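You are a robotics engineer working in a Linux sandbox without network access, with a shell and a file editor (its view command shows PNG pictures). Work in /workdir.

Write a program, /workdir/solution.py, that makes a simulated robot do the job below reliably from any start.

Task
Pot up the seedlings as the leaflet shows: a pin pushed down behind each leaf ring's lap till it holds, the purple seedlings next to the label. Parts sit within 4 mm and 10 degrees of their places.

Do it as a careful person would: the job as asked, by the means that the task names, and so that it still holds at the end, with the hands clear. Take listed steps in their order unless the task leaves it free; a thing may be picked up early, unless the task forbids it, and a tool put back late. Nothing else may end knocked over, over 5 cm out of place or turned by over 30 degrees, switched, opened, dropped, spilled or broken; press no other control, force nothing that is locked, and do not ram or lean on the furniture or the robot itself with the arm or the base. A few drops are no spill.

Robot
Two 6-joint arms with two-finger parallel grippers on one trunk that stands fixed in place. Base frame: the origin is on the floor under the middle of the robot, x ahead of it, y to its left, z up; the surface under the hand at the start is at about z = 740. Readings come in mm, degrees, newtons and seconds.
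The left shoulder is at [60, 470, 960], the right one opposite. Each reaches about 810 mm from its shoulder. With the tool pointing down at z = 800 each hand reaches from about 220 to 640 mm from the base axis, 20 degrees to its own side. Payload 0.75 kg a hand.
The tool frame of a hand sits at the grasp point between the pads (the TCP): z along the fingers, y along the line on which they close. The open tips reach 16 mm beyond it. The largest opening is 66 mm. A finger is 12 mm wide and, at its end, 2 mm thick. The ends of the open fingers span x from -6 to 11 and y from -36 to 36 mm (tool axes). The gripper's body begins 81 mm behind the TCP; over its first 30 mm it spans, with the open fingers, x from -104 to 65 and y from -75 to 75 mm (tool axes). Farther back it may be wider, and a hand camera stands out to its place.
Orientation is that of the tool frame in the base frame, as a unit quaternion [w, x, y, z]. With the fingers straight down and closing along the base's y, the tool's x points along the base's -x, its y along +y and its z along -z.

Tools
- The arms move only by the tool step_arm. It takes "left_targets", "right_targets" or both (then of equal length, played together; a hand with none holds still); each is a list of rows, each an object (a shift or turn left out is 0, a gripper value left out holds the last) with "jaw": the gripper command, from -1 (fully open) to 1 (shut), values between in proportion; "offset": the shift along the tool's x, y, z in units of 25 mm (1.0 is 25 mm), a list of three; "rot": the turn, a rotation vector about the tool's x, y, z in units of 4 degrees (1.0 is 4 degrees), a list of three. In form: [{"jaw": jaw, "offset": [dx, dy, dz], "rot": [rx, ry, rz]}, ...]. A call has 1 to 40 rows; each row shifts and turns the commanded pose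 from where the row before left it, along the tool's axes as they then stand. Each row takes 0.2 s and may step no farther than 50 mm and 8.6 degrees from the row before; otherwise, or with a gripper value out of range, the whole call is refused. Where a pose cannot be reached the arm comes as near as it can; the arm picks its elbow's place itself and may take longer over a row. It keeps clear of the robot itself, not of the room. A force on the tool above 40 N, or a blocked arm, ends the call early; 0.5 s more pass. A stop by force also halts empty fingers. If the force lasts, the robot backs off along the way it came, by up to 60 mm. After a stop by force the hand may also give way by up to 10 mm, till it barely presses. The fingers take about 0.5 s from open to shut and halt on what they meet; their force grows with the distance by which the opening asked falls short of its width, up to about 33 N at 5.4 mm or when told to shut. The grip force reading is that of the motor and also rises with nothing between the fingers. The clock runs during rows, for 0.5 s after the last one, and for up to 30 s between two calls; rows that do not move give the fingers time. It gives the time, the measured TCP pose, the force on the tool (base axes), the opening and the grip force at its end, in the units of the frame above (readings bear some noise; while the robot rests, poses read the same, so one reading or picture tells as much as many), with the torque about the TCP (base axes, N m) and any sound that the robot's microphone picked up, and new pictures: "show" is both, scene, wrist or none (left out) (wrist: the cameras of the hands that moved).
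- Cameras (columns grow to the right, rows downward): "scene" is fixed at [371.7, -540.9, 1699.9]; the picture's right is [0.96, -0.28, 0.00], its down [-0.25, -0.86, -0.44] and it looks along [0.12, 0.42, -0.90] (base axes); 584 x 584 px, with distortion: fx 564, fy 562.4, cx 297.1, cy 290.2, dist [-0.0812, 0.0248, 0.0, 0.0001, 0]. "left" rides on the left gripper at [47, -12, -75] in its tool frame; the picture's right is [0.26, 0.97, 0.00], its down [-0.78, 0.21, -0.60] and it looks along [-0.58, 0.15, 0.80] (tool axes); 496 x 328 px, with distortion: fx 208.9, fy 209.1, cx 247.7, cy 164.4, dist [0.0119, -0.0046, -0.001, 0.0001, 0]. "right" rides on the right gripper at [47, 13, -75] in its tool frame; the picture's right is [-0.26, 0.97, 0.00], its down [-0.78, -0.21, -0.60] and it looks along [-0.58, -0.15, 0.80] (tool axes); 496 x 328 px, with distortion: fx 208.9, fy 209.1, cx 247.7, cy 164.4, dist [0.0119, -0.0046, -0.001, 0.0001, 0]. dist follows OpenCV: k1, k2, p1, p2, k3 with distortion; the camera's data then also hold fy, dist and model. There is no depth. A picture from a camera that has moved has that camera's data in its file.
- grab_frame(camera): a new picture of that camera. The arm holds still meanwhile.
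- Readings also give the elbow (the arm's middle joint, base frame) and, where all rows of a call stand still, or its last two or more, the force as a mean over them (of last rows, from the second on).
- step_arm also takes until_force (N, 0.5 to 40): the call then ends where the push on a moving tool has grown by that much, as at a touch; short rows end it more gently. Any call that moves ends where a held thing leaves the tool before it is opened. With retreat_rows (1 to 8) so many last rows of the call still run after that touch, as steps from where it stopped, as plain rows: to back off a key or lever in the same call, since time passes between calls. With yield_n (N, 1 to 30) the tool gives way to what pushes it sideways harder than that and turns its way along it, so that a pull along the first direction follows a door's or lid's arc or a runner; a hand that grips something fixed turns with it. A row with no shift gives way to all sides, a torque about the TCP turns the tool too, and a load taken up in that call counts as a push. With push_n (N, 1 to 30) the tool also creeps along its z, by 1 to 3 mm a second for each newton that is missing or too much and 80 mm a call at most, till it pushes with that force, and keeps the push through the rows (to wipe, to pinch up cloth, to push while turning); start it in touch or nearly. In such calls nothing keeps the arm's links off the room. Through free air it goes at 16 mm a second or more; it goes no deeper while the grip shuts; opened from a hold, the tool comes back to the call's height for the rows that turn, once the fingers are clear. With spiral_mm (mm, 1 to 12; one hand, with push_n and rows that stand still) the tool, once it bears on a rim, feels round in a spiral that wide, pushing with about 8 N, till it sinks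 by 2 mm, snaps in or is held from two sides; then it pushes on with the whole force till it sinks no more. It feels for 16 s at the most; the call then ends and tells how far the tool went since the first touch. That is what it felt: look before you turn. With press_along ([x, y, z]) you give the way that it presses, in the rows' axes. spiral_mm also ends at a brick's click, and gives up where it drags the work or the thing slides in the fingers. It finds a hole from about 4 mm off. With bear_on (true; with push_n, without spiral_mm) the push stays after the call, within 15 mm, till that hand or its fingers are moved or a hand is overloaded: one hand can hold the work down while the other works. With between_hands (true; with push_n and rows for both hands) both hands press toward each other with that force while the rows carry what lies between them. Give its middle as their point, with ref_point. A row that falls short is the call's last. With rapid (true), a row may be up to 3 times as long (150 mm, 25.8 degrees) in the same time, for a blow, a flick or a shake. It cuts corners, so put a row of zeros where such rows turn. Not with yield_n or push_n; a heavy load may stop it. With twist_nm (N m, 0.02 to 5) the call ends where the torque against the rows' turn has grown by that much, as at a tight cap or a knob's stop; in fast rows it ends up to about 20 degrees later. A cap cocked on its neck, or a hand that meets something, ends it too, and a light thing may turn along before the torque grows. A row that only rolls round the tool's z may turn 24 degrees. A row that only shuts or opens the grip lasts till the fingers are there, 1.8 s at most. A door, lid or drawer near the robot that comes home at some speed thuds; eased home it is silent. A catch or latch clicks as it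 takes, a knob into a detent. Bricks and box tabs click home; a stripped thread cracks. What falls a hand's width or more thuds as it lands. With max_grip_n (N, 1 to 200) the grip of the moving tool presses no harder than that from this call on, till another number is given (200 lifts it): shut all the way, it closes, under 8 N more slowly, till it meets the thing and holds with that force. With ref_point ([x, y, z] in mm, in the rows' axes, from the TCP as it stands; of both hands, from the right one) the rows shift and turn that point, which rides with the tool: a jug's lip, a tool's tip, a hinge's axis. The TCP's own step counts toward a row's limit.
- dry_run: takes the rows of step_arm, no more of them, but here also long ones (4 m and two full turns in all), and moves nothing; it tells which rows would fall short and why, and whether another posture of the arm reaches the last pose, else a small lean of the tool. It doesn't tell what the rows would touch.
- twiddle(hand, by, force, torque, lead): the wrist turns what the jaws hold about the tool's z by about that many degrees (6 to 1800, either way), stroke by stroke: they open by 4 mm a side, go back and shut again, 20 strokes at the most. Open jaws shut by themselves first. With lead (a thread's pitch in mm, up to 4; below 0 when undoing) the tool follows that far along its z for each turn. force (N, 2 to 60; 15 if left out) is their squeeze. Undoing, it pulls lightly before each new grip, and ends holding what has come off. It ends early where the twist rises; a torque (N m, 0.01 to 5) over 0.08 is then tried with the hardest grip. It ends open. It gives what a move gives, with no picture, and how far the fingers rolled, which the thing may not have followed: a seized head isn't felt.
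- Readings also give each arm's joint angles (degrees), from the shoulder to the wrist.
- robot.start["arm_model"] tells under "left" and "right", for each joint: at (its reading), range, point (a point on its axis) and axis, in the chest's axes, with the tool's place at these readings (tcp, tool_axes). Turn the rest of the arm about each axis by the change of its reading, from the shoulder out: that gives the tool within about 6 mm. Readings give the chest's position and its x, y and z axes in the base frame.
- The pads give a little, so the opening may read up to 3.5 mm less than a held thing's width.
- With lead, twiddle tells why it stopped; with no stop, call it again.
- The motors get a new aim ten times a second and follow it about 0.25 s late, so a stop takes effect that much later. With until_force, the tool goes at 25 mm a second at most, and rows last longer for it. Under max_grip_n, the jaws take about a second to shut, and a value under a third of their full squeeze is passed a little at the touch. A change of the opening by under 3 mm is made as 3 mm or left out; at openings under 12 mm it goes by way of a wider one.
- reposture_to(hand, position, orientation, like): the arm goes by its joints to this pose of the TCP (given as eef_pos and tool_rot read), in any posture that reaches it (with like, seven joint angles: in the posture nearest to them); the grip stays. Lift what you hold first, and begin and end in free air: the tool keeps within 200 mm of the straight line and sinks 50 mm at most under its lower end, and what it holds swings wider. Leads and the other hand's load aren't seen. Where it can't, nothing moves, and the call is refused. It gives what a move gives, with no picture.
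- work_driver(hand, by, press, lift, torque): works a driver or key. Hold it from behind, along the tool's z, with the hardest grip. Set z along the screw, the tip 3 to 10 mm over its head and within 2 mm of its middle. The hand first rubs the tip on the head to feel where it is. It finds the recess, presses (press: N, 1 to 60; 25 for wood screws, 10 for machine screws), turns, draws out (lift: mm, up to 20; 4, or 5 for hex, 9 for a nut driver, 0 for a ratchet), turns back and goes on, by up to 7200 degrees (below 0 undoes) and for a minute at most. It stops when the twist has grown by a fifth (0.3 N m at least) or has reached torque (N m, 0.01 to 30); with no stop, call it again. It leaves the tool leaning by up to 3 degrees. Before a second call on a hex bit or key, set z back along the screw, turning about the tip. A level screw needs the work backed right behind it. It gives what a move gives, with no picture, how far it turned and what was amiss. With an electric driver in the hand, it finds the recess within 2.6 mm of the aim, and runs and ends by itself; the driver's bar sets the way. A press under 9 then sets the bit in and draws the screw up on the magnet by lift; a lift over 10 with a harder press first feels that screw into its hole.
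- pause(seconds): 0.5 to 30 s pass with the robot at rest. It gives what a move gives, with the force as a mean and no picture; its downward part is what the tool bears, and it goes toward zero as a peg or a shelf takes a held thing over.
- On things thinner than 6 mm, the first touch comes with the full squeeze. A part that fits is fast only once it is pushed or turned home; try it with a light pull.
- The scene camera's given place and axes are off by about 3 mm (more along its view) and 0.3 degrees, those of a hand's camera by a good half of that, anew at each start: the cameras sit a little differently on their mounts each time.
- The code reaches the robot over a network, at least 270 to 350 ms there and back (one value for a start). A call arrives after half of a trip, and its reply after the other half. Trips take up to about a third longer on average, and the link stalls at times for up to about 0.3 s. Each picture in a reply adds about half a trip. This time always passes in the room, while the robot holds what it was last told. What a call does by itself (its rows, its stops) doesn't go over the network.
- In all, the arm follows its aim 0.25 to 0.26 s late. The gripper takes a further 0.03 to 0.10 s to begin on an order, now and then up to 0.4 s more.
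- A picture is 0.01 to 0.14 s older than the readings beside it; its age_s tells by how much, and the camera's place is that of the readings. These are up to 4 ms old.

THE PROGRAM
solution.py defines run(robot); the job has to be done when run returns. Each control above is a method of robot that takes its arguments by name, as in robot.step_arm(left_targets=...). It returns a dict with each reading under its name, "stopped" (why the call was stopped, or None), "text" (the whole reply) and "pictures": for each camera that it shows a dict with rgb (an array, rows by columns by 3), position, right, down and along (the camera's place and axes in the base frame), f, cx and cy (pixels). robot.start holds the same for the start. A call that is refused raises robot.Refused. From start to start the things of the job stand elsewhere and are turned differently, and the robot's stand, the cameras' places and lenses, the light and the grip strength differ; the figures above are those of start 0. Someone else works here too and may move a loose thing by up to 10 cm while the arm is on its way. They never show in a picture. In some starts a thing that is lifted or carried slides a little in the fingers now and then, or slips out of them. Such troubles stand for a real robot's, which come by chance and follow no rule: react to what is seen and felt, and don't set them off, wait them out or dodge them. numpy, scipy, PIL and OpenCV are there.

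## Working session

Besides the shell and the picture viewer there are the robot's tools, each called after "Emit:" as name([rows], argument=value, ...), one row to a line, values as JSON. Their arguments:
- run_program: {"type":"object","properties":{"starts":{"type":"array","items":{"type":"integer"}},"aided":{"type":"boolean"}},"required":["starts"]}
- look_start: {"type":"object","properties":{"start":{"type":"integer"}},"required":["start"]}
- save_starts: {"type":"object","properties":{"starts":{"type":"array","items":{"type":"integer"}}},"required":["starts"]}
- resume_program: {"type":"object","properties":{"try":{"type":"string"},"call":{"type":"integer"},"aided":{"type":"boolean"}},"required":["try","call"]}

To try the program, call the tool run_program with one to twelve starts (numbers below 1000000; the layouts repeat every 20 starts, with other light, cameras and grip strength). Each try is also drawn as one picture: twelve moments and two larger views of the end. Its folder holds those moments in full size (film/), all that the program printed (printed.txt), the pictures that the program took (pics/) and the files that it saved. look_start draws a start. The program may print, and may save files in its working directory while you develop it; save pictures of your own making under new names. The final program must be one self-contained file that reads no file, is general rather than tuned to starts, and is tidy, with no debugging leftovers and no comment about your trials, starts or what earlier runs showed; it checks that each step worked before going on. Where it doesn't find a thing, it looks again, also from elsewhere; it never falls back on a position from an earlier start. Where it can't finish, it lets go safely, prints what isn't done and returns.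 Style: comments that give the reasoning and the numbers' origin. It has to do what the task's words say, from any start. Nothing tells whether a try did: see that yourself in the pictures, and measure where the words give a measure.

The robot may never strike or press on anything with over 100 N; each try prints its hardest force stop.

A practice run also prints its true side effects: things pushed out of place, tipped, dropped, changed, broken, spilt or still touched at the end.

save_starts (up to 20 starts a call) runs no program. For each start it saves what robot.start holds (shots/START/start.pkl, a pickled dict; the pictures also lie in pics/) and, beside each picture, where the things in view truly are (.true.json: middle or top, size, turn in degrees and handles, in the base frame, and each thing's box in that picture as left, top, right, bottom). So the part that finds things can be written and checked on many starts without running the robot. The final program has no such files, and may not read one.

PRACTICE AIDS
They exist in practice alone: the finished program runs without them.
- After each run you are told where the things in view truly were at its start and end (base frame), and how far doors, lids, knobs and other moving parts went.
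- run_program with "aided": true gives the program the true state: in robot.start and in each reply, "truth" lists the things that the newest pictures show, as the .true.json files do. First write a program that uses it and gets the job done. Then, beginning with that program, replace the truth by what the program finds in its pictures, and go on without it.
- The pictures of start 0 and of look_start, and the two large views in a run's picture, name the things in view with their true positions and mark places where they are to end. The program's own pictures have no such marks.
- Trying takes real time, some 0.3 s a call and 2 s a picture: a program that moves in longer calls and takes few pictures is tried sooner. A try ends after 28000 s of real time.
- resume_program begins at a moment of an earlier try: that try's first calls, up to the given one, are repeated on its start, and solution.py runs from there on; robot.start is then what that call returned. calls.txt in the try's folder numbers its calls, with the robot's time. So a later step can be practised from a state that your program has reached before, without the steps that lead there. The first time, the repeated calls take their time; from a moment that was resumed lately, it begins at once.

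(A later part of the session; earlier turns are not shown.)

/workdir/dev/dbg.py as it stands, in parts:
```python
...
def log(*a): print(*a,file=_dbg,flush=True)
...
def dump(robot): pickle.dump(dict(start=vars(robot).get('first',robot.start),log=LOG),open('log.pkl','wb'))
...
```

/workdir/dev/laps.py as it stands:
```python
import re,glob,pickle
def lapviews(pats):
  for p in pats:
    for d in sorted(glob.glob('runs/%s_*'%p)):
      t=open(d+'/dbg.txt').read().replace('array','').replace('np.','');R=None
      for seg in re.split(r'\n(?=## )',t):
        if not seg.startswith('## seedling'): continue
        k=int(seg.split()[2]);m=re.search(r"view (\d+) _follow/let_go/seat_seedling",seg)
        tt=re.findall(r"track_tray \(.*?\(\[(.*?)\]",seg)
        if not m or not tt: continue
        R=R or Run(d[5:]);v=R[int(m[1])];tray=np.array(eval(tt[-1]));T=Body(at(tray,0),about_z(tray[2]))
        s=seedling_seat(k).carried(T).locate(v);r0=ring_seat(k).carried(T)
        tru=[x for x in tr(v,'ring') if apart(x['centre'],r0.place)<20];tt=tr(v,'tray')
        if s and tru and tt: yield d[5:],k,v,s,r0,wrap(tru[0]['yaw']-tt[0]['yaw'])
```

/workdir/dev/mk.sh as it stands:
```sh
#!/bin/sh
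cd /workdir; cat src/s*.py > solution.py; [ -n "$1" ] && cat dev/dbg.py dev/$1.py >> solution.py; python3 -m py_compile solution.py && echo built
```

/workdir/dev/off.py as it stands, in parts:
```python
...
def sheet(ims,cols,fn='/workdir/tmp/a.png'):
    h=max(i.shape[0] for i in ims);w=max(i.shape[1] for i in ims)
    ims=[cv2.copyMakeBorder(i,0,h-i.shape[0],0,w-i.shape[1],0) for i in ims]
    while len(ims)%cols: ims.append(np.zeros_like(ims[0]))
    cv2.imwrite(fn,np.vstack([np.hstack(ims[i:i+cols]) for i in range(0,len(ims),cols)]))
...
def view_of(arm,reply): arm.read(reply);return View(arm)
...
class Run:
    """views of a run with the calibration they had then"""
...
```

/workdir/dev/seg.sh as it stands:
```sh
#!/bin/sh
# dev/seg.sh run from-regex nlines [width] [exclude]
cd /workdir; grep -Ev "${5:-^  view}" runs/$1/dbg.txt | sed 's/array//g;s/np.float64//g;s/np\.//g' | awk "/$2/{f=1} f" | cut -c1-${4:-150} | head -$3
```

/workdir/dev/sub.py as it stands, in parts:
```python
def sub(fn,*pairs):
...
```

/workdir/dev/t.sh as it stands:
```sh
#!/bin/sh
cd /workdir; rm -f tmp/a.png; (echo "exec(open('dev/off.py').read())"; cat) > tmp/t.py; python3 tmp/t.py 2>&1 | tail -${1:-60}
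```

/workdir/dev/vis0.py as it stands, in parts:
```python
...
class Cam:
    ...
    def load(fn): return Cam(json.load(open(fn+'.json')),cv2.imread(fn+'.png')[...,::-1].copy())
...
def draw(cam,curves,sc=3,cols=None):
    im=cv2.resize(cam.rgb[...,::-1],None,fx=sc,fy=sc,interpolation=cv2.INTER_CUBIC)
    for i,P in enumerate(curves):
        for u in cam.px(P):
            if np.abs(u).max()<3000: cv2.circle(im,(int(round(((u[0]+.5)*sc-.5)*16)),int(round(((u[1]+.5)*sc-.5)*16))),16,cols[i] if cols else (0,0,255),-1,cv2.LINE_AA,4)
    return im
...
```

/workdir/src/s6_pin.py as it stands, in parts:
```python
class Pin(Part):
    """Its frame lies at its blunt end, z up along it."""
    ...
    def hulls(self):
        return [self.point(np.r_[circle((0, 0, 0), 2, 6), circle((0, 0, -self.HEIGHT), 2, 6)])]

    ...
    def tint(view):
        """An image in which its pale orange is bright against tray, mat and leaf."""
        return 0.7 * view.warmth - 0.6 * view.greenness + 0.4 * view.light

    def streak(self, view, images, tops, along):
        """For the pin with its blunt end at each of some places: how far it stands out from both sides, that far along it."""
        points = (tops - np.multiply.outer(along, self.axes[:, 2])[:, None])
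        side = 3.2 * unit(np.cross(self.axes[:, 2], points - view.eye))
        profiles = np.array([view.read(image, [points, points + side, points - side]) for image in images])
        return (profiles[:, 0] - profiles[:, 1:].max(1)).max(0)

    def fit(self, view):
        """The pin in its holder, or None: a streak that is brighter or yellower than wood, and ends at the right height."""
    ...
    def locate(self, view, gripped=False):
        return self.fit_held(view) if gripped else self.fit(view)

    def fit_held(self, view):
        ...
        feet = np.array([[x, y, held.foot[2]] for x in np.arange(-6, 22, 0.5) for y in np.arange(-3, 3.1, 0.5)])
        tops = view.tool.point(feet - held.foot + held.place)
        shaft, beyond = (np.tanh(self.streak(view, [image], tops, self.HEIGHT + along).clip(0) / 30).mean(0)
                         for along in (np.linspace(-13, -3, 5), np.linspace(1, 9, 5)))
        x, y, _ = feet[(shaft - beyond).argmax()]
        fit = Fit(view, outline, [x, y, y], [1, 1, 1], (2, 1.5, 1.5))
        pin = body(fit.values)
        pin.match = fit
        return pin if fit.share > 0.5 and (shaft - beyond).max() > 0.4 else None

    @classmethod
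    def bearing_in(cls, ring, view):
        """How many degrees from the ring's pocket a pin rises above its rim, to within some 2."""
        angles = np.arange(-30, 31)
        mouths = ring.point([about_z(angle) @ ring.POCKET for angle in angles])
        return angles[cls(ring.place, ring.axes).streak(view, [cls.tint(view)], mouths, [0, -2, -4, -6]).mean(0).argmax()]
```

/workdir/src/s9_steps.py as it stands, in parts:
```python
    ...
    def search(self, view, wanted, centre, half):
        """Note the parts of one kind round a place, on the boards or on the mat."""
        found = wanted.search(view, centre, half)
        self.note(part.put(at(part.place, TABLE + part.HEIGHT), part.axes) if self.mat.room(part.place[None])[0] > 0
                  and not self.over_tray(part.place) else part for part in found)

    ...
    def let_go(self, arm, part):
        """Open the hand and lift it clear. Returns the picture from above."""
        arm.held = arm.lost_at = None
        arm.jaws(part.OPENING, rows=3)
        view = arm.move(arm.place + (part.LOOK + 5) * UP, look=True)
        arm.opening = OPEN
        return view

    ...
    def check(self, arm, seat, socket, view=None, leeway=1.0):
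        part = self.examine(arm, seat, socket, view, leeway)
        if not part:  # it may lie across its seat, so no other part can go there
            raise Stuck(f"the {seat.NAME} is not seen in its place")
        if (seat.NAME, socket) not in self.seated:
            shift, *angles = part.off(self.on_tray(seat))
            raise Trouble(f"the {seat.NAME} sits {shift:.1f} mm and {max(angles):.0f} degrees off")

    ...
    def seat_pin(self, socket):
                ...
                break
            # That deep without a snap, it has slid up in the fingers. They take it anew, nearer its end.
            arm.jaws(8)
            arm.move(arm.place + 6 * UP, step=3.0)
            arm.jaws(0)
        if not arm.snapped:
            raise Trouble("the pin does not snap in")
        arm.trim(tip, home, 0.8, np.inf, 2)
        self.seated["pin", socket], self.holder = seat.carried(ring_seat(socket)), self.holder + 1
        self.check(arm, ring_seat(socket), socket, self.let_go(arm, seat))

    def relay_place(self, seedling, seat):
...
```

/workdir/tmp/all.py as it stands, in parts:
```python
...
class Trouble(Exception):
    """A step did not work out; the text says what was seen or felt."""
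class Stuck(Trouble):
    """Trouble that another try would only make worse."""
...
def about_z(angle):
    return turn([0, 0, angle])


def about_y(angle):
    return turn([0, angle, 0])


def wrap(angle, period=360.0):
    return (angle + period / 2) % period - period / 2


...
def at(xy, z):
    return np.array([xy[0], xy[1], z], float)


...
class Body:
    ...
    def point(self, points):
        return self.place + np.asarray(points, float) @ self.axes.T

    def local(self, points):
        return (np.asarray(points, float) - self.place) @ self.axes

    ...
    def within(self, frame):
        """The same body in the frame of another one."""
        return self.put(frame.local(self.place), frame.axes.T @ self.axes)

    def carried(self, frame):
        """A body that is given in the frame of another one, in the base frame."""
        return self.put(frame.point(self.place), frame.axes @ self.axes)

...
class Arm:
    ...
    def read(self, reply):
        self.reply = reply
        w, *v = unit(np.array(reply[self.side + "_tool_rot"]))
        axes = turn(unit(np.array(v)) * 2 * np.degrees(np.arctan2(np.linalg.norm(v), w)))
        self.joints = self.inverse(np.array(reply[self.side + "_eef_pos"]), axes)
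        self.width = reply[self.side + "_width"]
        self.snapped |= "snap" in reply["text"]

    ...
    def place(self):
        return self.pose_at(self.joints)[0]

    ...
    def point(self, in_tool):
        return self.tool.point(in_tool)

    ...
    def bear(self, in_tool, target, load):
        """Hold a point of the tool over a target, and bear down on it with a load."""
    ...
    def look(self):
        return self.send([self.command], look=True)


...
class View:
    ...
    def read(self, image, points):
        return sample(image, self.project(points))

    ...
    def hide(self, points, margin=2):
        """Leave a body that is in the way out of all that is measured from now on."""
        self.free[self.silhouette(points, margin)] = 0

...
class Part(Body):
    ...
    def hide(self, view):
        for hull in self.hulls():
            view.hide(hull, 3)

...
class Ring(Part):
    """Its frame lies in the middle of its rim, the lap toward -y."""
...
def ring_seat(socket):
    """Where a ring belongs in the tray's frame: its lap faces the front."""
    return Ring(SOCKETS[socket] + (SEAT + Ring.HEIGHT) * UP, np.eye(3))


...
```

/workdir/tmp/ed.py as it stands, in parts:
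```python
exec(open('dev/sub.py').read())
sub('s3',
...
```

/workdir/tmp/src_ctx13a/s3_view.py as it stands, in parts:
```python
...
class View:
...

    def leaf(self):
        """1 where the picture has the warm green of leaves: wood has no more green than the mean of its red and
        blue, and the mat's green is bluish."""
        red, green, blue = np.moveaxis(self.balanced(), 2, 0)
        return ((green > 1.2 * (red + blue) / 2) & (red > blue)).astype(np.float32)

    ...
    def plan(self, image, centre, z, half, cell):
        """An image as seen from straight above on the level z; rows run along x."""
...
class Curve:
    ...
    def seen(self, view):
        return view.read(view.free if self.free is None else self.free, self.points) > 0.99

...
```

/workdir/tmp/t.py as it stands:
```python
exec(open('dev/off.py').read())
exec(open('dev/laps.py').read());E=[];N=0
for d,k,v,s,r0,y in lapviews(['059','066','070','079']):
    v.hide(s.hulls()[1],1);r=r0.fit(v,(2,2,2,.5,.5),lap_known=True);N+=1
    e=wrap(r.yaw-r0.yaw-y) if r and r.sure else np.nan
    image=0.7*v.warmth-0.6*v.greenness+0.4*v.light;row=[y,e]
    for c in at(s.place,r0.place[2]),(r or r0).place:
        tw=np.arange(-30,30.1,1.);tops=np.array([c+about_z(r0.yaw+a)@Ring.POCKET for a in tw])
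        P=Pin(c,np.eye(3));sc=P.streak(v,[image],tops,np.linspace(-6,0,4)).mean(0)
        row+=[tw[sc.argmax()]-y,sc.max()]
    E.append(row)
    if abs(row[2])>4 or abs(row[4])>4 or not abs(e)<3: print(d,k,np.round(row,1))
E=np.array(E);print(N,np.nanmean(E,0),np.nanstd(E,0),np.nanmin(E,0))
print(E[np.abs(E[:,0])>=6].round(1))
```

```bash
cd /workdir && dev/seg.sh 080_start90 '## pin 0' 42 170 ' trim'; dev/t.sh 70 <<'E'
R=Run('080_start90')
for n,l in enumerate(R.log[:30]):
    print(n,l['tag'][-28:],[t['centre'] for t in l['reply'].get('truth',[]) if 'pin' in t['name'] and t['centre'][1]<150])
E
```

```text
## pin 0 t=530
  view 0 _follow/look_at/see_board t=535
  view 1 _follow/look_at/see_board t=538
  view 2 _follow/look_at/see_board t=541
see_board [382.33 317.98  -5.63]
  view 3 _follow/take/take_pin t=546
take ('pin', 'at', (([266. , 239.7, 788. ]), 127.2, 0.0), 'true', ([268.0, 237.0, 768.0], 175.0, 3), 'lean 1', 'w', 1.1)
  view 4 _follow/carry/seat_pin t=562
carry (([4.2, 0. , 7.7]), ([ 0.5,  3.9, -0. ]), 'sh 0.91', 'w', 1.1)
  view 5 _follow/seat_pin/work t=564
see_ring ((([269. ,   7.5, 787.6]), -177.6, 0.4), True_, 'tip in ring', ([ -0.8, -19.6,   7.6]))
  bear z 792.2 load 1.2 [-0.3  1.2  7.4] lag -0.4 F 1.8 w 1.3
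  bear z 789.8 load 1.2 [-0.4  1.4  5. ] lag -0.2 F 2.4 w 1.3
  bear z 787.1 load 1.2 [-0.5  1.4  2.3] lag -0.4 F 1.2 w 1.3
  bear z 784.5 load 1.2 [-0.4  0.8 -0.3] lag -0.7 F 1.9 w 1.3
  bear z 783.1 load 1.2 [-0.2  0.8 -1.7] lag 0.5 F 1.6 w 1.3
ease [ 0.   0.4 -4.4]
  view 6 seat_pin/work t=588
see_ring ((([269. ,   7.4, 787.4]), -177.6, 0.2), True_, 'tip in ring', ([ -0.1, -21.5,  -4.2]))
  bear z 780.4 load 1.5 [-0.8  1.  18.3] lag 0.1 F 2.5 w 1.3
  bear z 779.5 load 1.6 [-0.8 -0.1 17.4] lag 1.4 F 3.2 w 1.3
  bear z 775.7 load 3.1 [-1.   0.4 13.6] lag 0.9 F 3.6 w 1.3
  bear z 772.4 load 2.6 [-1.5  1.4 10.3] lag 0.5 F 4.3 w 1.3
  bear z 769.8 load 2.1 [-1.4  1.6  7.7] lag 0.6 F 4.3 w 1.3
 SOUND  [[1.0, 0.0, 0.0], [0.0, 1.0, 0.0], [0.0, 0.0, 1.0]] heard: snap
  bear z 767.5 load 2.3 [-1.4  1.   5.4] lag 1.1 F 4.3 w 1.3
press (True, ([-1.2,  0.7,  6.4]))
  view 7 _follow/let_go/seat_pin t=601
check ('ring', 0, (([ 70.4,  26.6, 788.3]), -0.2, 0.4), 'true', ([269.0, 4.0, 771.0], -178.0, 0), 'tray', [([338.0, 29.0, 757.0], -178.0)])
## pin 1 t=601
  view 8 _follow/take/take_pin t=606
take ('pin', 'at', (([310.3, 235.4, 788. ]), 132.2, 0.0), 'true', ([312.0, 232.0, 768.0], 174.0, 3), 'lean 0', 'w', 1.3)
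  view 9 _follow/carry/seat_pin t=620
carry (([ 4.1, -0. ,  7.1]), ([1.1, 4. , 0.1]), 'sh 0.97', 'w', 1.3)
  view 10 _follow/seat_pin/work t=622
see_ring ((([340. ,   9.8, 788.5]), -175.6, 0.4), False_, 'tip in ring', ([  0.7, -22.9,   6.8]))
  bear z 793.1 load 1.2 [0.3 0.2 7.2] lag -0.2 F 2.2 w 1.3
  bear z 791.5 load 1.2 [0.  0.4 5.6] lag 0.3 F 3.7 w 1.3
  bear z 789.9 load 1.2 [0.2 0.3 4.1] lag 0.8 F 3.2 w 1.3
  bear z 788.6 load 1.2 [ 0.1 -0.   2.8] lag 0.5 F 2.9 w 1.3
  bear z 787.1 load 1.2 [ 0.4 -0.6  1.3] lag 0.1 F 3.1 w 1.3
  bear z 785.3 load 1.2 [ 0.5 -0.7 -0.5] lag 0.4 F 2.1 w 1.3
0 _follow/look_at/see_board []
1 _follow/look_at/see_board []
2 _follow/look_at/see_board []
3 _follow/take/take_pin []
4 _follow/carry/seat_pin [[265.0, 32.0, 841.0]]
5 _follow/seat_pin/work [[269.0, 23.0, 815.0]]
6 seat_pin/work [[268.0, 25.0, 802.0]]
7 _follow/let_go/seat_pin [[236.0, 29.0, 755.0]]
8 _follow/take/take_pin []
9 _follow/carry/seat_pin [[335.0, 32.0, 842.0]]
10 _follow/seat_pin/work [[337.0, 27.0, 815.0]]
11 seat_pin/work [[337.0, 27.0, 801.0]]
12 _follow/let_go/seat_pin [[338.0, 25.0, 786.0]]
13 _follow/take/take_pin []
14 _follow/carry/seat_pin [[403.0, 35.0, 843.0]]
15 _follow/seat_pin/work [[407.0, 30.0, 813.0]]
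16 seat_pin/work [[406.0, 29.0, 801.0]]
17 _follow/let_go/seat_pin [[406.0, 27.0, 786.0]]
18 follow/look_at/examine/check [[338.0, 25.0, 786.0], [406.0, 27.0, 786.0]]
19 follow/look_at/examine/check [[406.0, 27.0, 786.0]]
20 _follow/look_at/find [[338.0, 25.0, 786.0], [406.0, 27.0, 786.0]]
21 _follow/take/seat_ring [[406.0, 27.0, 786.0]]
22 _follow/let_go/seat_ring [[408.0, 26.0, 786.0]]
23 _follow/take/take_pin []
24 _follow/carry/seat_pin [[236.0, 29.0, 755.0], [264.0, 104.0, 839.0]]
25 _follow/seat_pin/work [[236.0, 29.0, 755.0], [267.0, 92.0, 816.0]]
26 seat_pin/work [[236.0, 29.0, 755.0], [266.0, 93.0, 804.0]]
27 _follow/let_go/seat_pin [[236.0, 29.0, 755.0], [266.0, 92.0, 786.0]]
28 _follow/take/take_pin []
29 _follow/carry/seat_pin [[338.0, 25.0, 786.0], [333.0, 102.0, 839.0]]
```

```bash
cd /workdir && dev/seg.sh 080_start90 'heard: snap' 8 250; dev/t.sh 70 <<'E'
import glob,pickle
for p in '059','066','070','079':
  for d in sorted(glob.glob('runs/%s_*'%p)):
    L=pickle.load(open(d+'/log.pkl','rb'))['log'];o=set();ok=0
    for l in L:
        P=[t['centre'] for t in l['reply'].get('truth',[]) if 'pin' in t['name']]
        if 'let_go/seat_pin' in l['tag']: ok+=1
        if 'let_go/seat_pin' in l['tag'] or 'inspect' in l['tag'] or 'examine' in l['tag']:
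            o|={tuple(c) for c in P if not 785<=c[2]<=787 and c[2]!=768}
    if o: print(d,ok,o)
R=Run('080_start90');ims=[draw(R[n],None,[],2,(120,0,380,200),1.2,n) for n in (6,7,12,17,27,32)];sheet(ims,3)
E
sed -n 1,45p runs/080_start90/calls.txt | tail -14 | cut -c1-200; ls runs/080_start90/film
```

```text
 SOUND  [[1.0, 0.0, 0.0], [0.0, 1.0, 0.0], [0.0, 0.0, 1.0]] heard: snap
  bear z 767.5 load 2.3 [-1.4  1.   5.4] lag 1.1 F 4.3 w 1.3
press (True, ([-1.2,  0.7,  6.4]))
 trim [ 1.19 -0.66 -6.38] -> [ 0.43 -0.25 -6.18] 1.6s
check ('ring', 0, (([ 70.4,  26.6, 788.3]), -0.2, 0.4), 'true', ([269.0, 4.0, 771.0], -178.0, 0), 'tray', [([338.0, 29.0, 757.0], -178.0)])
## pin 1 t=601
 trim [ 0.01 -0.38 -0.12] -> [ 0.01 -0.38 -0.12] 0.0s
take ('pin', 'at', (([310.3, 235.4, 788. ]), 132.2, 0.0), 'true', ([312.0, 232.0, 768.0], 174.0, 3), 'lean 0', 'w', 1.3)
runs/066_start77 6 {(450.0, 136.0, 788.0)}
runs/066_start83 3 {(317.0, 117.0, 865.0), (309.0, 121.0, 865.0), (299.0, 121.0, 864.0)}
runs/079_start90 5 {(314.0, 99.0, 755.0)}
runs/079_start99 6 {(322.0, 60.0, 788.0), (319.0, 59.0, 788.0)}
32 138.9 s step_arm
33 140.7 s step_arm
34 146.1 s step_arm
35 150.4 s step_arm
36 154.6 s step_arm
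37 156.7 s step_arm
38 158.7 s step_arm
39 161.5 s step_arm
40 167.7 s step_arm
41 169.9 s step_arm
42 172.0 s step_arm
43 173.2 s step_arm
44 174.5 s step_arm
45 176.1 s step_arm
00_0s.png
01_33s.png
02_78s.png
03_115s.png
04_150s.png
05_215s.png
06_276s.png
07_386s.png
08_484s.png
09_598s.png
10_829s.png
11_889s.png
```

View /workdir/tmp/a.png

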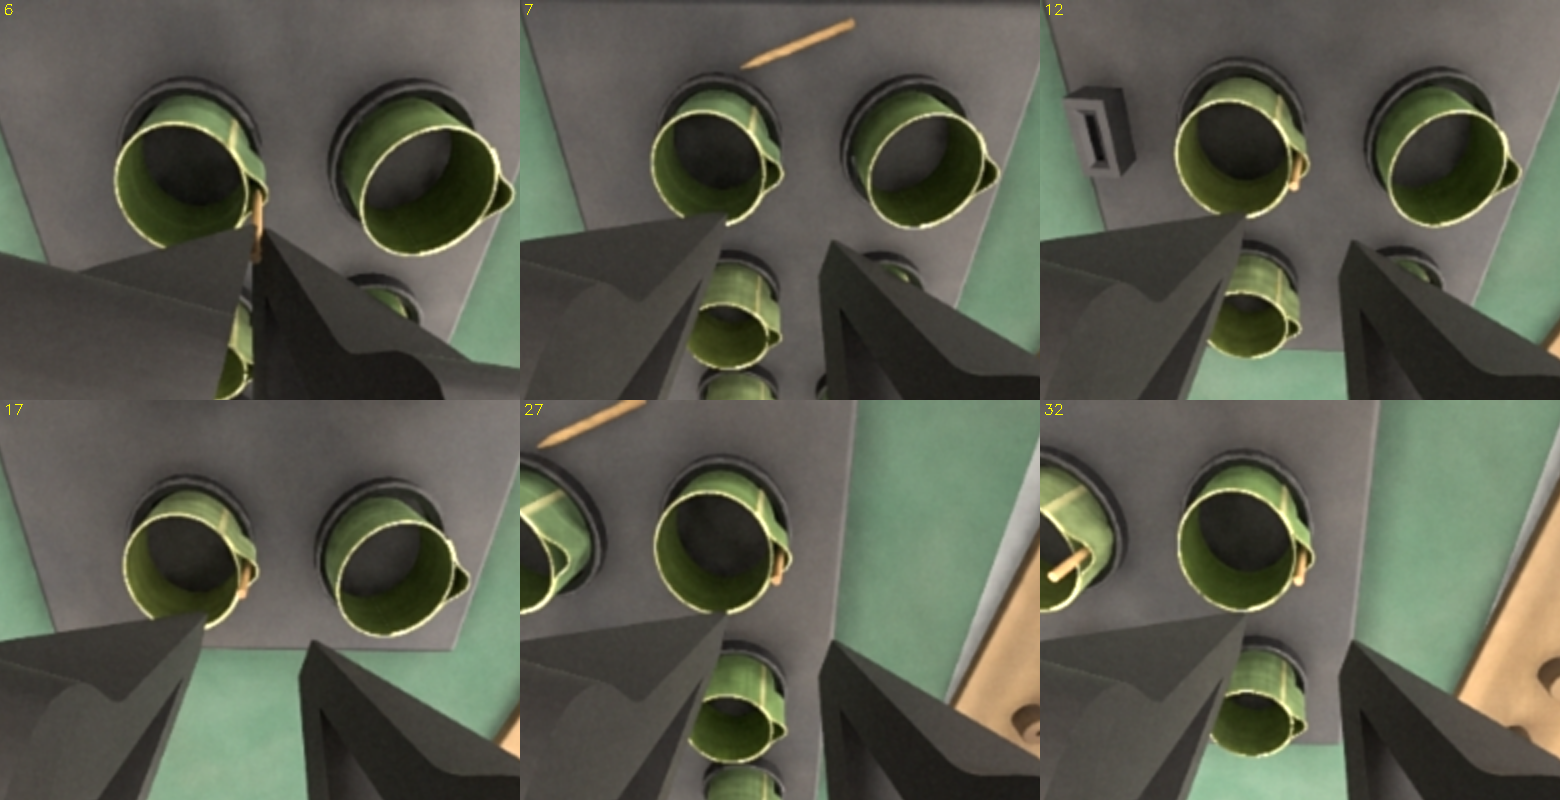

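```bash
cd /workdir && dev/t.sh 70 <<'E'
R=Run('080_start90');ims=[]
for n in (4,5,6,9,10,11,14,15,16,24,25,26):
    v=R[n];ims.append(draw(v,None,[],6,(222,72,272,126),1.3,n))
sheet(ims,6)
import re,glob
o=[]
for d in sorted(sum((glob.glob('runs/%s_*'%p) for p in ('066','070','079','080')),[])):
    t=open(d+'/dbg.txt').read().replace('array','').replace('np.','')
    r=[(float(m[0]),float(m[1]),eval(m[2])[2]) for m in re.findall(r"heard: snap\n  bear z \S+ load (\S+) .* F (\S+) w.*\n(?:  bear.*\n)*press \(True, \((.*?)\)",t)]
    if d[-2:] in('90','84','85','97'):print(d[5:],r)
    o+=r
print(np.percentile(o,[0,5,25,50,75,95,100],axis=0).T)
E
```

```text
070_start84 []
070_start85 [(3.2, 8.5, 6.4), (1.5, 9.1, 5.9), (2.9, 5.6, 6.1), (3.2, 5.9, 5.3), (4.8, 6.4, 5.8), (4.1, 6.5, 4.3)]
070_start90 [(3.0, 5.0, 5.8), (3.5, 9.4, 4.9), (3.0, 8.2, 4.4), (3.8, 6.0, 4.4), (3.2, 5.5, 4.5)]
079_start84 [(1.5, 4.4, 6.2), (1.5, 6.8, 4.9), (2.7, 8.0, 5.0), (3.3, 5.1, 5.9), (1.5, 4.7, 5.5), (1.7, 5.1, 7.3)]
079_start85 [(3.1, 9.7, 5.5), (3.2, 9.1, 6.5), (3.9, 8.8, 5.7), (3.4, 3.4, 5.9), (3.2, 5.2, 5.6), (3.1, 6.6, 4.6)]
079_start90 [(3.2, 4.4, 5.5), (4.4, 6.2, 4.5), (5.2, 11.6, 5.0), (2.8, 3.7, 4.8), (3.5, 3.8, 5.8)]
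079_start97 [(1.6, 3.8, 7.1), (2.5, 5.6, 5.2), (1.5, 8.2, 5.5), (1.6, 4.1, 5.5), (2.2, 6.8, 5.3), (5.6, 9.5, 4.5)]
080_start90 [(2.3, 4.3, 6.4), (1.5, 5.9, 4.6), (2.2, 4.4, 4.5), (2.8, 9.0, 4.5), (2.5, 4.8, 4.9), (3.1, 5.1, 5.1)]
[[ 1.5   1.5   2.4   3.1   3.6   5.04  6.2 ]
 [ 2.8   3.8   4.6   5.5   7.   10.3  12.3 ]
 [-0.7   4.04  4.8   5.3   5.9   6.66  7.9 ]]
```

View /workdir/tmp/a.png

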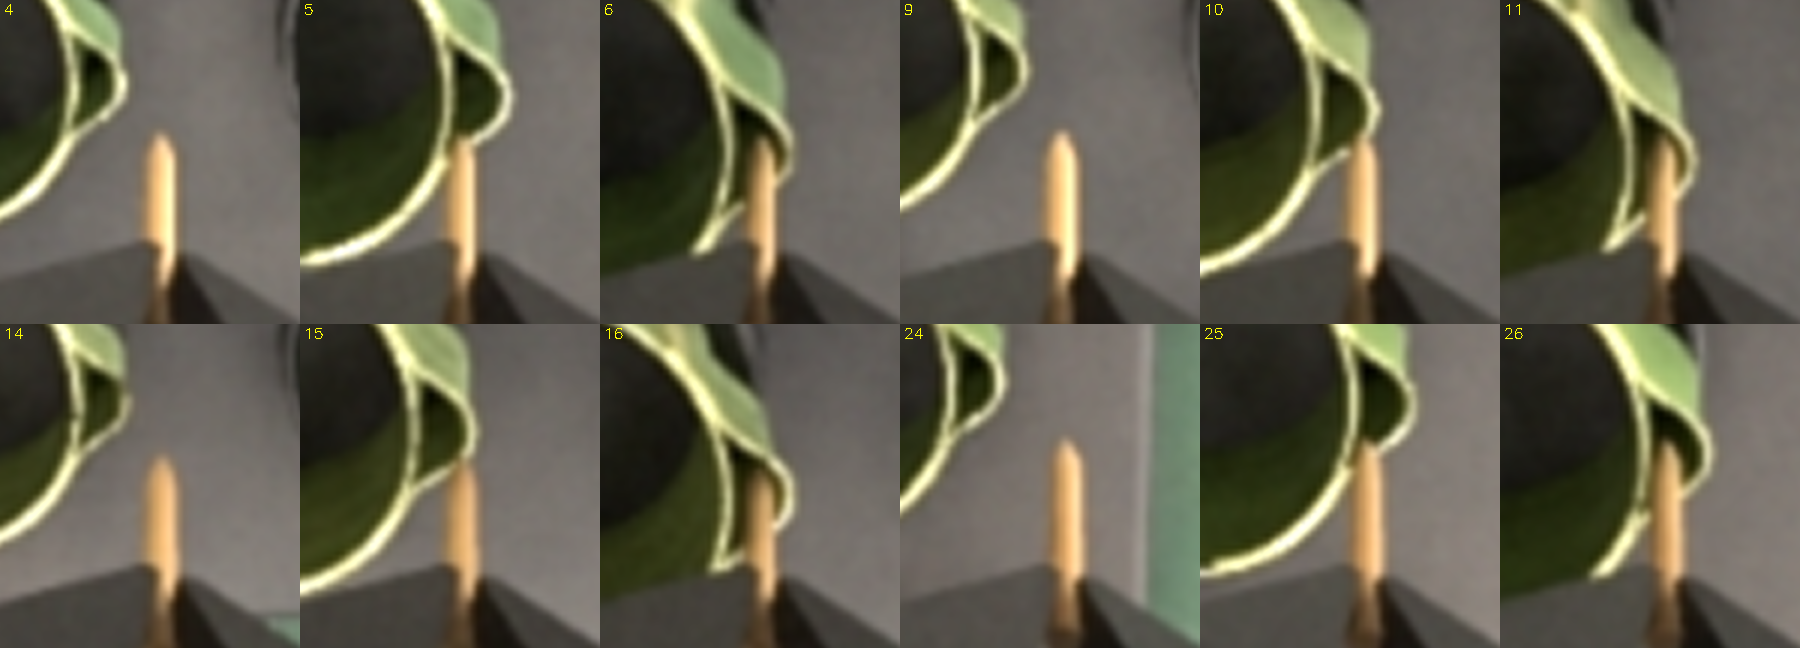

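```bash
cd /workdir && awk '$2>586 && $2<607' runs/080_start90/calls.txt; sed -n '/^def restore/,/^def /p;/^def checkpoint/,/^def /p' dev/dbg.py; cat > dev/e30.py <<'E'
def run(robot):
    r=robot.grab_frame(camera='left')
    print(robot.start['left_eef_pos'],robot.start['left_width'],robot.start['left_force'],robot.start['text'][-100:])
    print([(t['name'][-4:],t['centre'],t.get('tilt')) for t in r['truth'] if ('pin' in t['name'] or 'ring' in t['name']) and t['centre'][1]<60])
E
dev/mk.sh e30
```

```text
206 586.6 s step_arm
207 587.6 s step_arm
208 589.0 s step_arm
209 590.2 s step_arm
210 591.5 s step_arm
211 592.7 s step_arm
212 594.0 s step_arm
213 595.2 s step_arm
214 596.8 s step_arm
215 598.5 s step_arm
216 600.7 s step_arm
217 606.3 s step_arm
def checkpoint(j,name,robot):
    t=max(j.left.reply['time'],j.right.reply['time'])
    pickle.dump((_pack(j),t,vars(robot).get('first',robot.start)),open(name+'.state','wb'));log('CHECKPOINT',name,'t=%.1f'%t)
def restore(robot):
def restore(robot):
    import glob
    best=None
    for f in sorted(glob.glob('/workdir/runs/*/*.state')):
        s=pickle.load(open(f,'rb'))
        if np.abs(s[0][2]['left'][2]['joints']-Arm.__dict__['inverse'](_unpack(s[0][2]['left']),*_pose(robot.start,'left'))).max()<0.6 and abs(s[1]-robot.start['time'])<8 and (best is None or abs(s[1]-robot.start['time'])<=abs(best[1]-robot.start['time'])): best=s;log('state',f)
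    j=_unpack(best[0]);robot.first=best[2];j.failures=collections.Counter()
    for k,v in vars(Job(type('R',(),{'start':best[2]}))).items(): vars(j).setdefault(k,v)
    for a in j.left,j.right:
        for k,v in vars(Arm(type('R',(),{'start':best[2]}),a.side)).items(): vars(a).setdefault(k,v)
        a.robot=robot;a.read(robot.start)
    return j
def _pose(reply,side):
built
```

```bash
cd /workdir && cat > dev/e30.py <<'E'
def run(robot):
    def show(r,k):
        print(k,r['left_eef_pos'],r['left_width'],r['left_force'],r['text'][-30:],[(t['name'][-4:],t['centre'],t.get('tilt')) for t in r['truth'] if ('pin' in t['name'] or 'ring' in t['name']) and t['centre'][1]<60 and t['centre'][0]<300])
        cv2.imwrite('v%d.png'%k,r['pictures']['left']['rgb'][...,::-1])
    show(robot.step_arm(left_targets=[{}],show='wrist'),0)
    show(robot.step_arm(left_targets=[{'jaw':1-48/66}],show='wrist'),1)
    show(robot.step_arm(left_targets=[{'jaw':1-48/66}],show='wrist'),2)
E
dev/mk.sh e30
```

```text
built
```

Emit:
resume_program(try="080_start90", call=214, aided=true)

```text
start 90: the program ran to its end; ended at 601 s after 3 calls; force stops 0; side effects: none; picture: runs/081_start90/film.png
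truly, at the start (base frame, mm): black potting tray middle [408.0, 19.0, 757.0], turned -91.0 degrees; rolled leaf ring middle [282.0, 391.0, 765.0], turned -81.0 degrees; green plug seedling middle [281.0, -239.0, 789.0], turned -83.0 degrees; rolled leaf ring middle [274.0, 316.0, 765.0], turned -136.0 degrees; green plug seedling middle [405.0, -305.0, 789.0], turned -83.0 degrees; rolled leaf ring middle [365.0, 380.0, 765.0], turned -36.0 degrees; green plug seedling middle [287.0, -411.0, 789.0], turned -171.0 degrees; rolled leaf ring middle [356.0, 305.0, 765.0], turned -91.0 degrees; purple plug seedling middle [395.0, -225.0, 789.0], turned -83.0 degrees; rolled leaf ring middle [447.0, 374.0, 765.0], turned -116.0 degrees; purple plug seedling middle [291.0, -319.0, 789.0], turned -83.0 degrees; rolled leaf ring middle [439.0, 294.0, 765.0], turned -61.0 degrees; purple plug seedling middle [415.0, -384.0, 789.0], turned -83.0 degrees; yellow row label middle [493.0, -273.0, 789.0], turned -83.0 degrees; palm rib pin middle [268.0, 237.0, 768.0], turned 174.0 degrees; palm rib pin middle [311.0, 232.0, 768.0], turned 174.0 degrees
truly, at the end (base frame, mm): black potting tray middle [338.0, 29.0, 757.0], turned -178.0 degrees; rolled leaf ring middle [407.0, 78.0, 771.0], turned -178.0 degrees; green plug seedling middle [281.0, -239.0, 789.0], turned -83.0 degrees; rolled leaf ring middle [338.0, 76.0, 771.0], turned -179.0 degrees; green plug seedling middle [405.0, -305.0, 789.0], turned -83.0 degrees; rolled leaf ring middle [339.0, 7.0, 771.0], turned -177.0 degrees; green plug seedling middle [287.0, -411.0, 789.0], turned -171.0 degrees; rolled leaf ring middle [269.0, 4.0, 771.0], turned -179.0 degrees; purple plug seedling middle [395.0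, -225.0, 789.0], turned -83.0 degrees; rolled leaf ring middle [267.0, 75.0, 771.0], turned -179.0 degrees; purple plug seedling middle [291.0, -319.0, 789.0], turned -83.0 degrees; rolled leaf ring middle [408.0, 10.0, 771.0], turned -179.0 degrees; purple plug seedling middle [415.0, -384.0, 789.0], turned -83.0 degrees; yellow row label middle [493.0, -273.0, 789.0], turned -83.0 degrees; palm rib pin middle [249.0, 42.0, 755.0], turned 35.0 degrees; palm rib pin middle [355.0, 227.0, 768.0], turned 174.0 degrees
0 [270.5, 29.0, 818.2] 1.3 [1.8, -2.2, -1.6] 0, 1.0, 0.0], [0.0, 0.0, 1.0]] [('ring', [269.0, 2.0, 773.0], 7), (' pin', [267.0, 25.0, 787.0], 2)]
1 [271.3, 27.7, 818.2] 24.3 [3.6, -6.9, -1.4] 0, 1.0, 0.0], [0.0, 0.0, 1.0]] [('ring', [269.0, 4.0, 771.0], 0), (' pin', [249.0, 42.0, 755.0], 90)]
2 [271.3, 27.7, 818.2] 24.3 [3.9, -7.0, -1.3] 0, 1.0, 0.0], [0.0, 0.0, 1.0]] [('ring', [269.0, 4.0, 771.0], 0), (' pin', [249.0, 42.0, 755.0], 90)]
```

```bash
cd /workdir && python3 -c "
import cv2,numpy as np
cv2.imwrite('tmp/a.png',np.hstack([cv2.resize(cv2.imread('runs/081_start90/v%d.png'%k)[40:190,150:300],None,fx=4,fy=4,interpolation=cv2.INTER_CUBIC) for k in (0,1)]))"
```

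```text
(no output)
```

View /workdir/tmp/a.png

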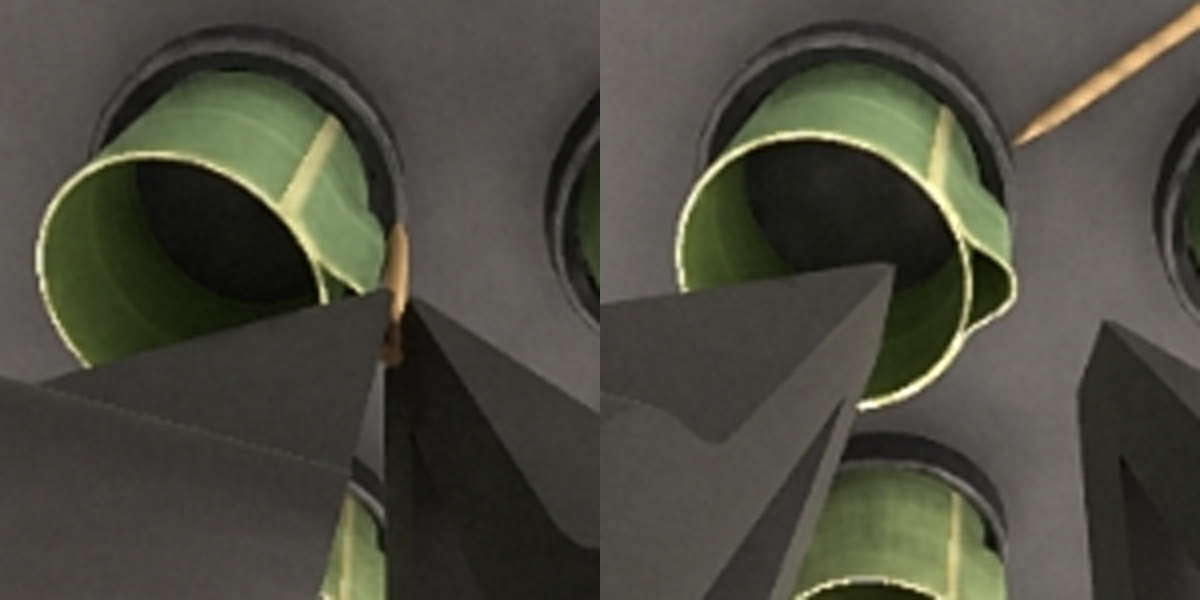

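```bash
cd /workdir && cat > dev/e30.py <<'E'
def run(robot):
    pickle.dump(robot.step_arm(left_targets=[{}],show='wrist'),open('v.pkl','wb'))
E
dev/mk.sh e30
```

```text
built
```

Emit:
resume_program(try="080_start90", call=214, aided=true)

```text
start 90: the program ran to its end; ended at 598 s after 1 calls; force stops 0; side effects: pot pin is still touched; picture: runs/082_start90/film.png
truly, at the start (base frame, mm): black potting tray middle [408.0, 19.0, 757.0], turned -91.0 degrees; rolled leaf ring middle [282.0, 391.0, 765.0], turned -81.0 degrees; green plug seedling middle [281.0, -239.0, 789.0], turned -83.0 degrees; rolled leaf ring middle [274.0, 316.0, 765.0], turned -136.0 degrees; green plug seedling middle [405.0, -305.0, 789.0], turned -83.0 degrees; rolled leaf ring middle [365.0, 380.0, 765.0], turned -36.0 degrees; green plug seedling middle [287.0, -411.0, 789.0], turned -171.0 degrees; rolled leaf ring middle [356.0, 305.0, 765.0], turned -91.0 degrees; purple plug seedling middle [395.0, -225.0, 789.0], turned -83.0 degrees; rolled leaf ring middle [447.0, 374.0, 765.0], turned -116.0 degrees; purple plug seedling middle [291.0, -319.0, 789.0], turned -83.0 degrees; rolled leaf ring middle [439.0, 294.0, 765.0], turned -61.0 degrees; purple plug seedling middle [415.0, -384.0, 789.0], turned -83.0 degrees; yellow row label middle [493.0, -273.0, 789.0], turned -83.0 degrees; palm rib pin middle [268.0, 237.0, 768.0], turned 174.0 degrees; palm rib pin middle [311.0, 232.0, 768.0], turned 174.0 degrees
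truly, at the end (base frame, mm): black potting tray middle [338.0, 29.0, 757.0], turned -178.0 degrees; rolled leaf ring middle [407.0, 78.0, 771.0], turned -178.0 degrees; green plug seedling middle [281.0, -239.0, 789.0], turned -83.0 degrees; rolled leaf ring middle [338.0, 76.0, 771.0], turned -179.0 degrees; green plug seedling middle [405.0, -305.0, 789.0], turned -83.0 degrees; rolled leaf ring middle [339.0, 7.0, 771.0], turned -177.0 degrees; green plug seedling middle [287.0, -411.0, 789.0], turned -171.0 degrees; rolled leaf ring middle [269.0, 2.0, 773.0], turned -178.0 degrees; purple plug seedling middle [395.0, -225.0, 789.0], turned -83.0 degrees; rolled leaf ring middle [267.0, 75.0, 771.0], turned -179.0 degrees; purple plug seedling middle [291.0, -319.0, 789.0], turned -83.0 degrees; rolled leaf ring middle [408.0, 10.0, 771.0], turned -179.0 degrees; purple plug seedling middle [415.0, -384.0, 789.0], turned -83.0 degrees; yellow row label middle [493.0, -273.0, 789.0], turned -83.0 degrees; palm rib pin middle [267.0, 25.0, 787.0], turned -133.0 degrees; palm rib pin middle [355.0, 227.0, 768.0], turned 174.0 degrees
```

```bash
cd /workdir && dev/t.sh 70 <<'E'
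import pickle,glob,re
R=Run('080_start90');v6=R[6];arm=v6.arm
held=Pin([4.2,0,7.7],about_y(180)).carried(v6.tool).locate(R[6],True) if 0 else Pin([4.2,0,7.7],about_y(180)).carried(R[4].tool).locate(R[4],True).within(R[4].tool)
v=view_of(arm,pickle.load(open('runs/082_start90/v.pkl','rb')));pin=held.carried(v.tool)
print('streak',pin.streak(v,[Pin.tint(v)],pin.place[None],np.linspace(10,37,10)).ravel())
pin.hide(v);ring=Ring([269,7.4,787.6],about_z(-177.6))
s=ring.fit(v,(3,3,2,4,4),lap_known=True);print(s and (s.place,s.tilt,s.local(pin.point([0,0,-18])),s.local(pin.foot)))
# after release
o=[]
for d in sorted(sum((glob.glob('runs/%s_*'%p) for p in ('066','070','079','080')),[])):
    t=open(d+'/dbg.txt').read().replace('array','').replace('np.','');R=None
    for seg in re.split(r'\n(?=## )',t):
        m=re.search(r"view (\d+) _follow/let_go/seat_pin",seg);r=re.findall(r"see_ring \(\(\((\[.*?\])\), (.*?),",seg)
        if not m: continue
        R=R or Run(d[5:]);v=R[int(m[1])];ring=Ring(eval(r[-1][0]),about_z(float(r[-1][1]))).locate(v)
        if not ring: print(d,m[1],'no ring');continue
        mouths=ring.point([Ring.POCKET+[a,b,0] for a in np.arange(-2,2.1,1) for b in np.arange(-2,2.1,.5)])
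        sc=Pin(ring.place,ring.axes).streak(v,[Pin.tint(v)],mouths,-np.linspace(0,15,6)).mean(0).max();o.append((round(sc),d[5:],m[1]))
print(sorted(o)[:10],len(o),np.median([x[0] for x in o]))
E
```

```text
streak [56.05 51.49 44.27 55.67 45.81 40.26 36.22 31.94 25.14  7.4 ]
None
[(22, '070_start89', '91'), (22, '080_start90', '7'), (29, '070_start89', '82'), (29, '079_start94', '90'), (30, '079_start94', '75'), (31, '066_start76', '81'), (31, '070_start89', '77'), (31, '070_start89', '96'), (33, '070_start87', '71'), (33, '070_start89', '72')] 175 50.0
```

```bash
cd /workdir && sed -n 15,60p src/s3_view.py; cat > dev/pinv.py <<'E'
import pickle,glob,re
def released(pats):
  for d in sorted(sum((glob.glob('runs/%s_*'%p) for p in pats),[])):
    t=open(d+'/dbg.txt').read().replace('array','').replace('np.','');R=None
    for seg in re.split(r'\n(?=## )',t):
        m=re.search(r"view (\d+) _follow/let_go/seat_pin",seg);r=re.findall(r"see_ring \(\(\((\[.*?\])\), (.*?),",seg)
        if not m: continue
        R=R or Run(d[5:]);v=R[int(m[1])];ring=Ring(eval(r[-1][0]),about_z(float(r[-1][1]))).locate(v)
        if ring: yield d[5:],v,ring
E
dev/t.sh 70 <<'E'
exec(open('dev/pinv.py').read());o=[]
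for d,v,ring in released(('066','070','079','080')):
    mouths=ring.point([Ring.POCKET+[a,b,0] for a in np.arange(-2,2.1,1) for b in np.arange(-2,2.1,.5)]);row=[]
    for im in v.warmth-v.greenness, v.warmth-2*v.greenness,v.warmth/2-v.greenness+.1*v.light:
        s=Pin(ring.place,ring.axes).streak(v,[im],mouths,-np.linspace(2,15,6));row+=[round(s.mean(0).max()),round(np.median(s,0).max())]
    o.append((row,d,v.n))
for k in range(6): print([(x[0][k],x[1][:3]+x[1][-2:]) for x in sorted(o,key=lambda x:x[0][k])[:5]],np.median([x[0][k] for x in o]))
E
```

```text
def sample(image, pixels):
    return ndimage.map_coordinates(image, [pixels[..., 1], pixels[..., 0]], order=1, mode="nearest")


class View:
    """A hand camera's picture, with the pose of the hand that took it."""

    def __init__(self, arm):
        picture = arm.reply["pictures"][arm.side]
        self.arm, self.joints, self.width = arm, arm.joints, arm.width
        self.rgb = cv2.GaussianBlur(np.asarray(picture["rgb"], np.float32), (0, 0), 0.6)
        self.focal = np.array([picture["f"], picture["fy"]])
        self.centre = np.array([picture["cx"], picture["cy"]])
        self.distortion = np.array(picture["dist"], float)
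        self.correct()
        # Measures in per cent of the brightness, so that exposure does not matter. Colour is
        # divided by the neighbourhood's brightness: a pixel's own would shift the edges.
        red, green, blue = np.moveaxis(self.rgb, 2, 0)
        grey = self.rgb.mean(2)
        self.around = around = (cv2.GaussianBlur(grey, (0, 0), 6) + 25) / 100
        self.light = grey / around
        self.greenness = cv2.GaussianBlur(green - red, (0, 0), 0.7) / around
        self.warmth = cv2.GaussianBlur(red - blue, (0, 0), 0.5) / around
        self.whole = np.zeros(self.light.shape, np.float32)
        self.whole[3:-3, 3:-3] = 1
        self.free = self.whole.copy()
        for sign in (-1, 1):
            finger = (np.r_[FINGER, FINGER_ROOT] - [0, (OPEN - self.width) / 2, 0]) * [1, sign, 1]
            self.hide(self.tool.point(finger), 4)
        self.fingers = self.free == 0

    def correct(self):
        """Place the camera by what is now known of the arm."""
        self.tool = Body(*self.arm.pose_at(self.joints))
        self.eye, self.axes = self.tool.point(self.arm.mount), self.tool.axes @ self.arm.mount_axes

    def project(self, points):
        local = (np.asarray(points, float) - self.eye) @ self.axes
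        flat = np.clip(local[..., :2] / np.maximum(local[..., 2:], 1.0), -20, 20)
        x, y = flat[..., 0], flat[..., 1]
        r = np.minimum(x * x + y * y, 3.0)  # the lens model holds inside the picture only
        k1, k2, p1, p2, k3 = self.distortion
        gain = 1 + r * (k1 + r * (k2 + r * k3))
        return np.stack([x * gain + 2 * p1 * x * y + p2 * (r + 2 * x * x),
                         y * gain + p1 * (r + 2 * y * y) + 2 * p2 * x * y], -1) * self.focal + self.centre
[(10, '08090'), (34, '07091'), (38, '07091'), (38, '07093'), (38, '07994')] 54.0
[(13, '08090'), (33, '07091'), (39, '07994'), (40, '07091'), (40, '07093')] 56.0
[(13, '08090'), (51, '07091'), (51, '07093'), (53, '07091'), (55, '07994')] 77.0
[(15, '08090'), (47, '07091'), (55, '07091'), (55, '07093'), (57, '07994')] 80.0
[(10, '08090'), (28, '07994'), (29, '07089'), (29, '07091'), (30, '07089')] 42.0
[(10, '08090'), (28, '07091'), (29, '07994'), (30, '07089'), (31, '07089')] 43.0
```

```bash
cd /workdir && dev/t.sh 70 <<'E'
exec(open('dev/laps.py').read());E=[];N=0
for d,k,v,s,r0,y in lapviews(['059','066','070','079']):
    v.hide(s.hulls()[1],1);r=r0.fit(v,(2,2,2,.5,.5),lap_known=True);N+=1
    e=wrap(r.yaw-r0.yaw-y) if r and r.sure else np.nan
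    image=v.warmth-2*v.greenness;row=[y,e]
    for c in at(s.place,r0.place[2]),(r or r0).place:
        tw=np.arange(-30,30.1,1.);tops=np.array([c+about_z(r0.yaw+a)@Ring.POCKET for a in tw])
        P=Pin(c,np.eye(3));sc=P.streak(v,[image],tops,np.linspace(-6,0,4)).mean(0)
        row+=[tw[sc.argmax()]-y,sc.max()]
    E.append(row)
    if abs(row[4])>4 or not abs(e)<3: print(d,k,np.round(row,1))
E=np.array(E);print(N,np.nanmean(E,0),np.nanstd(E,0),np.nanmin(E,0))
E
```

```text
059_start48 3 [ 9.   nan  7.   5.1  6.  11.7]
066_start81 4 [-4.   nan  1.  60.1  1.  53.4]
070_start86 3 [ 0.   nan  0.  68.9  1.  68.9]
079_start97 1 [ 3.   nan  4.  58.8  7.  62.8]
079_start97 2 [-10.   12.2   2.   58.    0.   56.7]
204 [-0.29  0.77  1.68 58.9   1.08 61.25] [ 2.78  1.06  1.95 13.46  1.   10.47] [-12.    -1.79  -3.     5.13  -2.    11.73]
```

```bash
cd /workdir && grep -n "def leaf" -B1 -A4 src/s3_view.py; cp tmp/src_ctx13a/s6_pin.py src/s6_pin.py; python3 - <<'E'
exec(open('dev/sub.py').read())
sub('s3',("""    def leaf(self""","""    def orange(self):
        \"\"\"An image in which a pin stands out from rings and tray by 50 or more, and a leaf's pale edge by 15.\"\"\"
        return self.warmth - 2 * self.greenness

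    def leaf(self"""))
sub('s6',
("""        return pin if fit.share > 0.5 and (shaft - beyond).max() > 0.4 else None
""","""        return pin if fit.share > 0.5 and (shaft - beyond).max() > 0.4 else None

    def shows(self, view, first, last):
        \"\"\"Whether the stretch between two distances from its blunt end is seen, within 2 mm of this pose.\"\"\"
        tops = view.plan(view.light, self.place, self.place[2], 2, 0.5)[2].reshape(-1, 3)
        return self.streak(view, [view.orange()], tops, np.linspace(first, last, 6)).mean(0).max() > 30

    @classmethod
    def bearing_in(cls, ring, view):
        \"\"\"How many degrees from the ring's pocket a pin rises above its rim; 0 if none is seen.\"\"\"
        angles = np.arange(-30, 31)
        mouths = ring.point([about_z(angle) @ ring.POCKET for angle in angles])
        score = cls(ring.place, ring.axes).streak(view, [view.orange()], mouths, [0, -2, -4, -6]).mean(0)
        return angles[score.argmax()] if score.max() > 30 else 0
"""))
sub('s9',
("""        self.seated["pin", socket], self.holder = seat.carried(ring_seat(socket)), self.holder + 1
        self.check(arm, ring_seat(socket), socket, self.let_go(arm, seat))
""","""        # A pin that has got outside the lap may snap, too, but would fall when let go. Its lower half then shows.
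        if arm.held.carried(arm.tool).shows(arm.look(), 25, 34):
            raise Trouble("the pin has gone down outside the lap")
        view, self.holder = self.let_go(arm, seat), self.holder + 1
        if not seat.carried(ring.locate(view) or ring).shows(view, 3, 16):
            raise Stuck("the pin does not stand in its ring")
        self.seated["pin", socket] = seat.carried(ring_seat(socket))
        self.check(arm, ring_seat(socket), socket, view)
"""))
E
cat >> dev/e20.py <<'E'
_shw=Pin.shows
def _shows(self,view,a,b):
    tops=view.plan(view.light,self.place,self.place[2],2,0.5)[2].reshape(-1,3)
    log('SHOWS',a,'%.0f'%self.streak(view,[view.orange()],tops,np.linspace(a,b,6)).mean(0).max(),view.n);return _shw(self,view,a,b)
Pin.shows=_shows
E
dev/mk.sh e20; dev/t.sh <<'E'
import pickle
R=Run('080_start90');arm=R[6].arm
held=Pin([4.2,0,7.7],about_y(180)).carried(R[4].tool).locate(R[4],True).within(R[4].tool)
v=view_of(arm,pickle.load(open('runs/082_start90/v.pkl','rb')));self=held.carried(v.tool)
tops=v.plan(v.light,self.place,self.place[2],2,0.5)[2].reshape(-1,3)
print(self.streak(v,[v.orange()],tops,np.linspace(25,34,6)).mean(0).max())
E
dev/at.sh 079_start94 ring
```

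```text
91-
92:    def leaf(self):
93-        """1 where the picture has the warm green of leaves: wood has no more green than the mean of its red and
94-        blue, and the mat's green is bluish."""
95-        red, green, blue = np.moveaxis(self.balanced(), 2, 0)
96-        return ((green > 1.2 * (red + blue) / 2) & (red > blue)).astype(np.float32)
built
96.68043
079_start94 158 463.4 s step_arm
```

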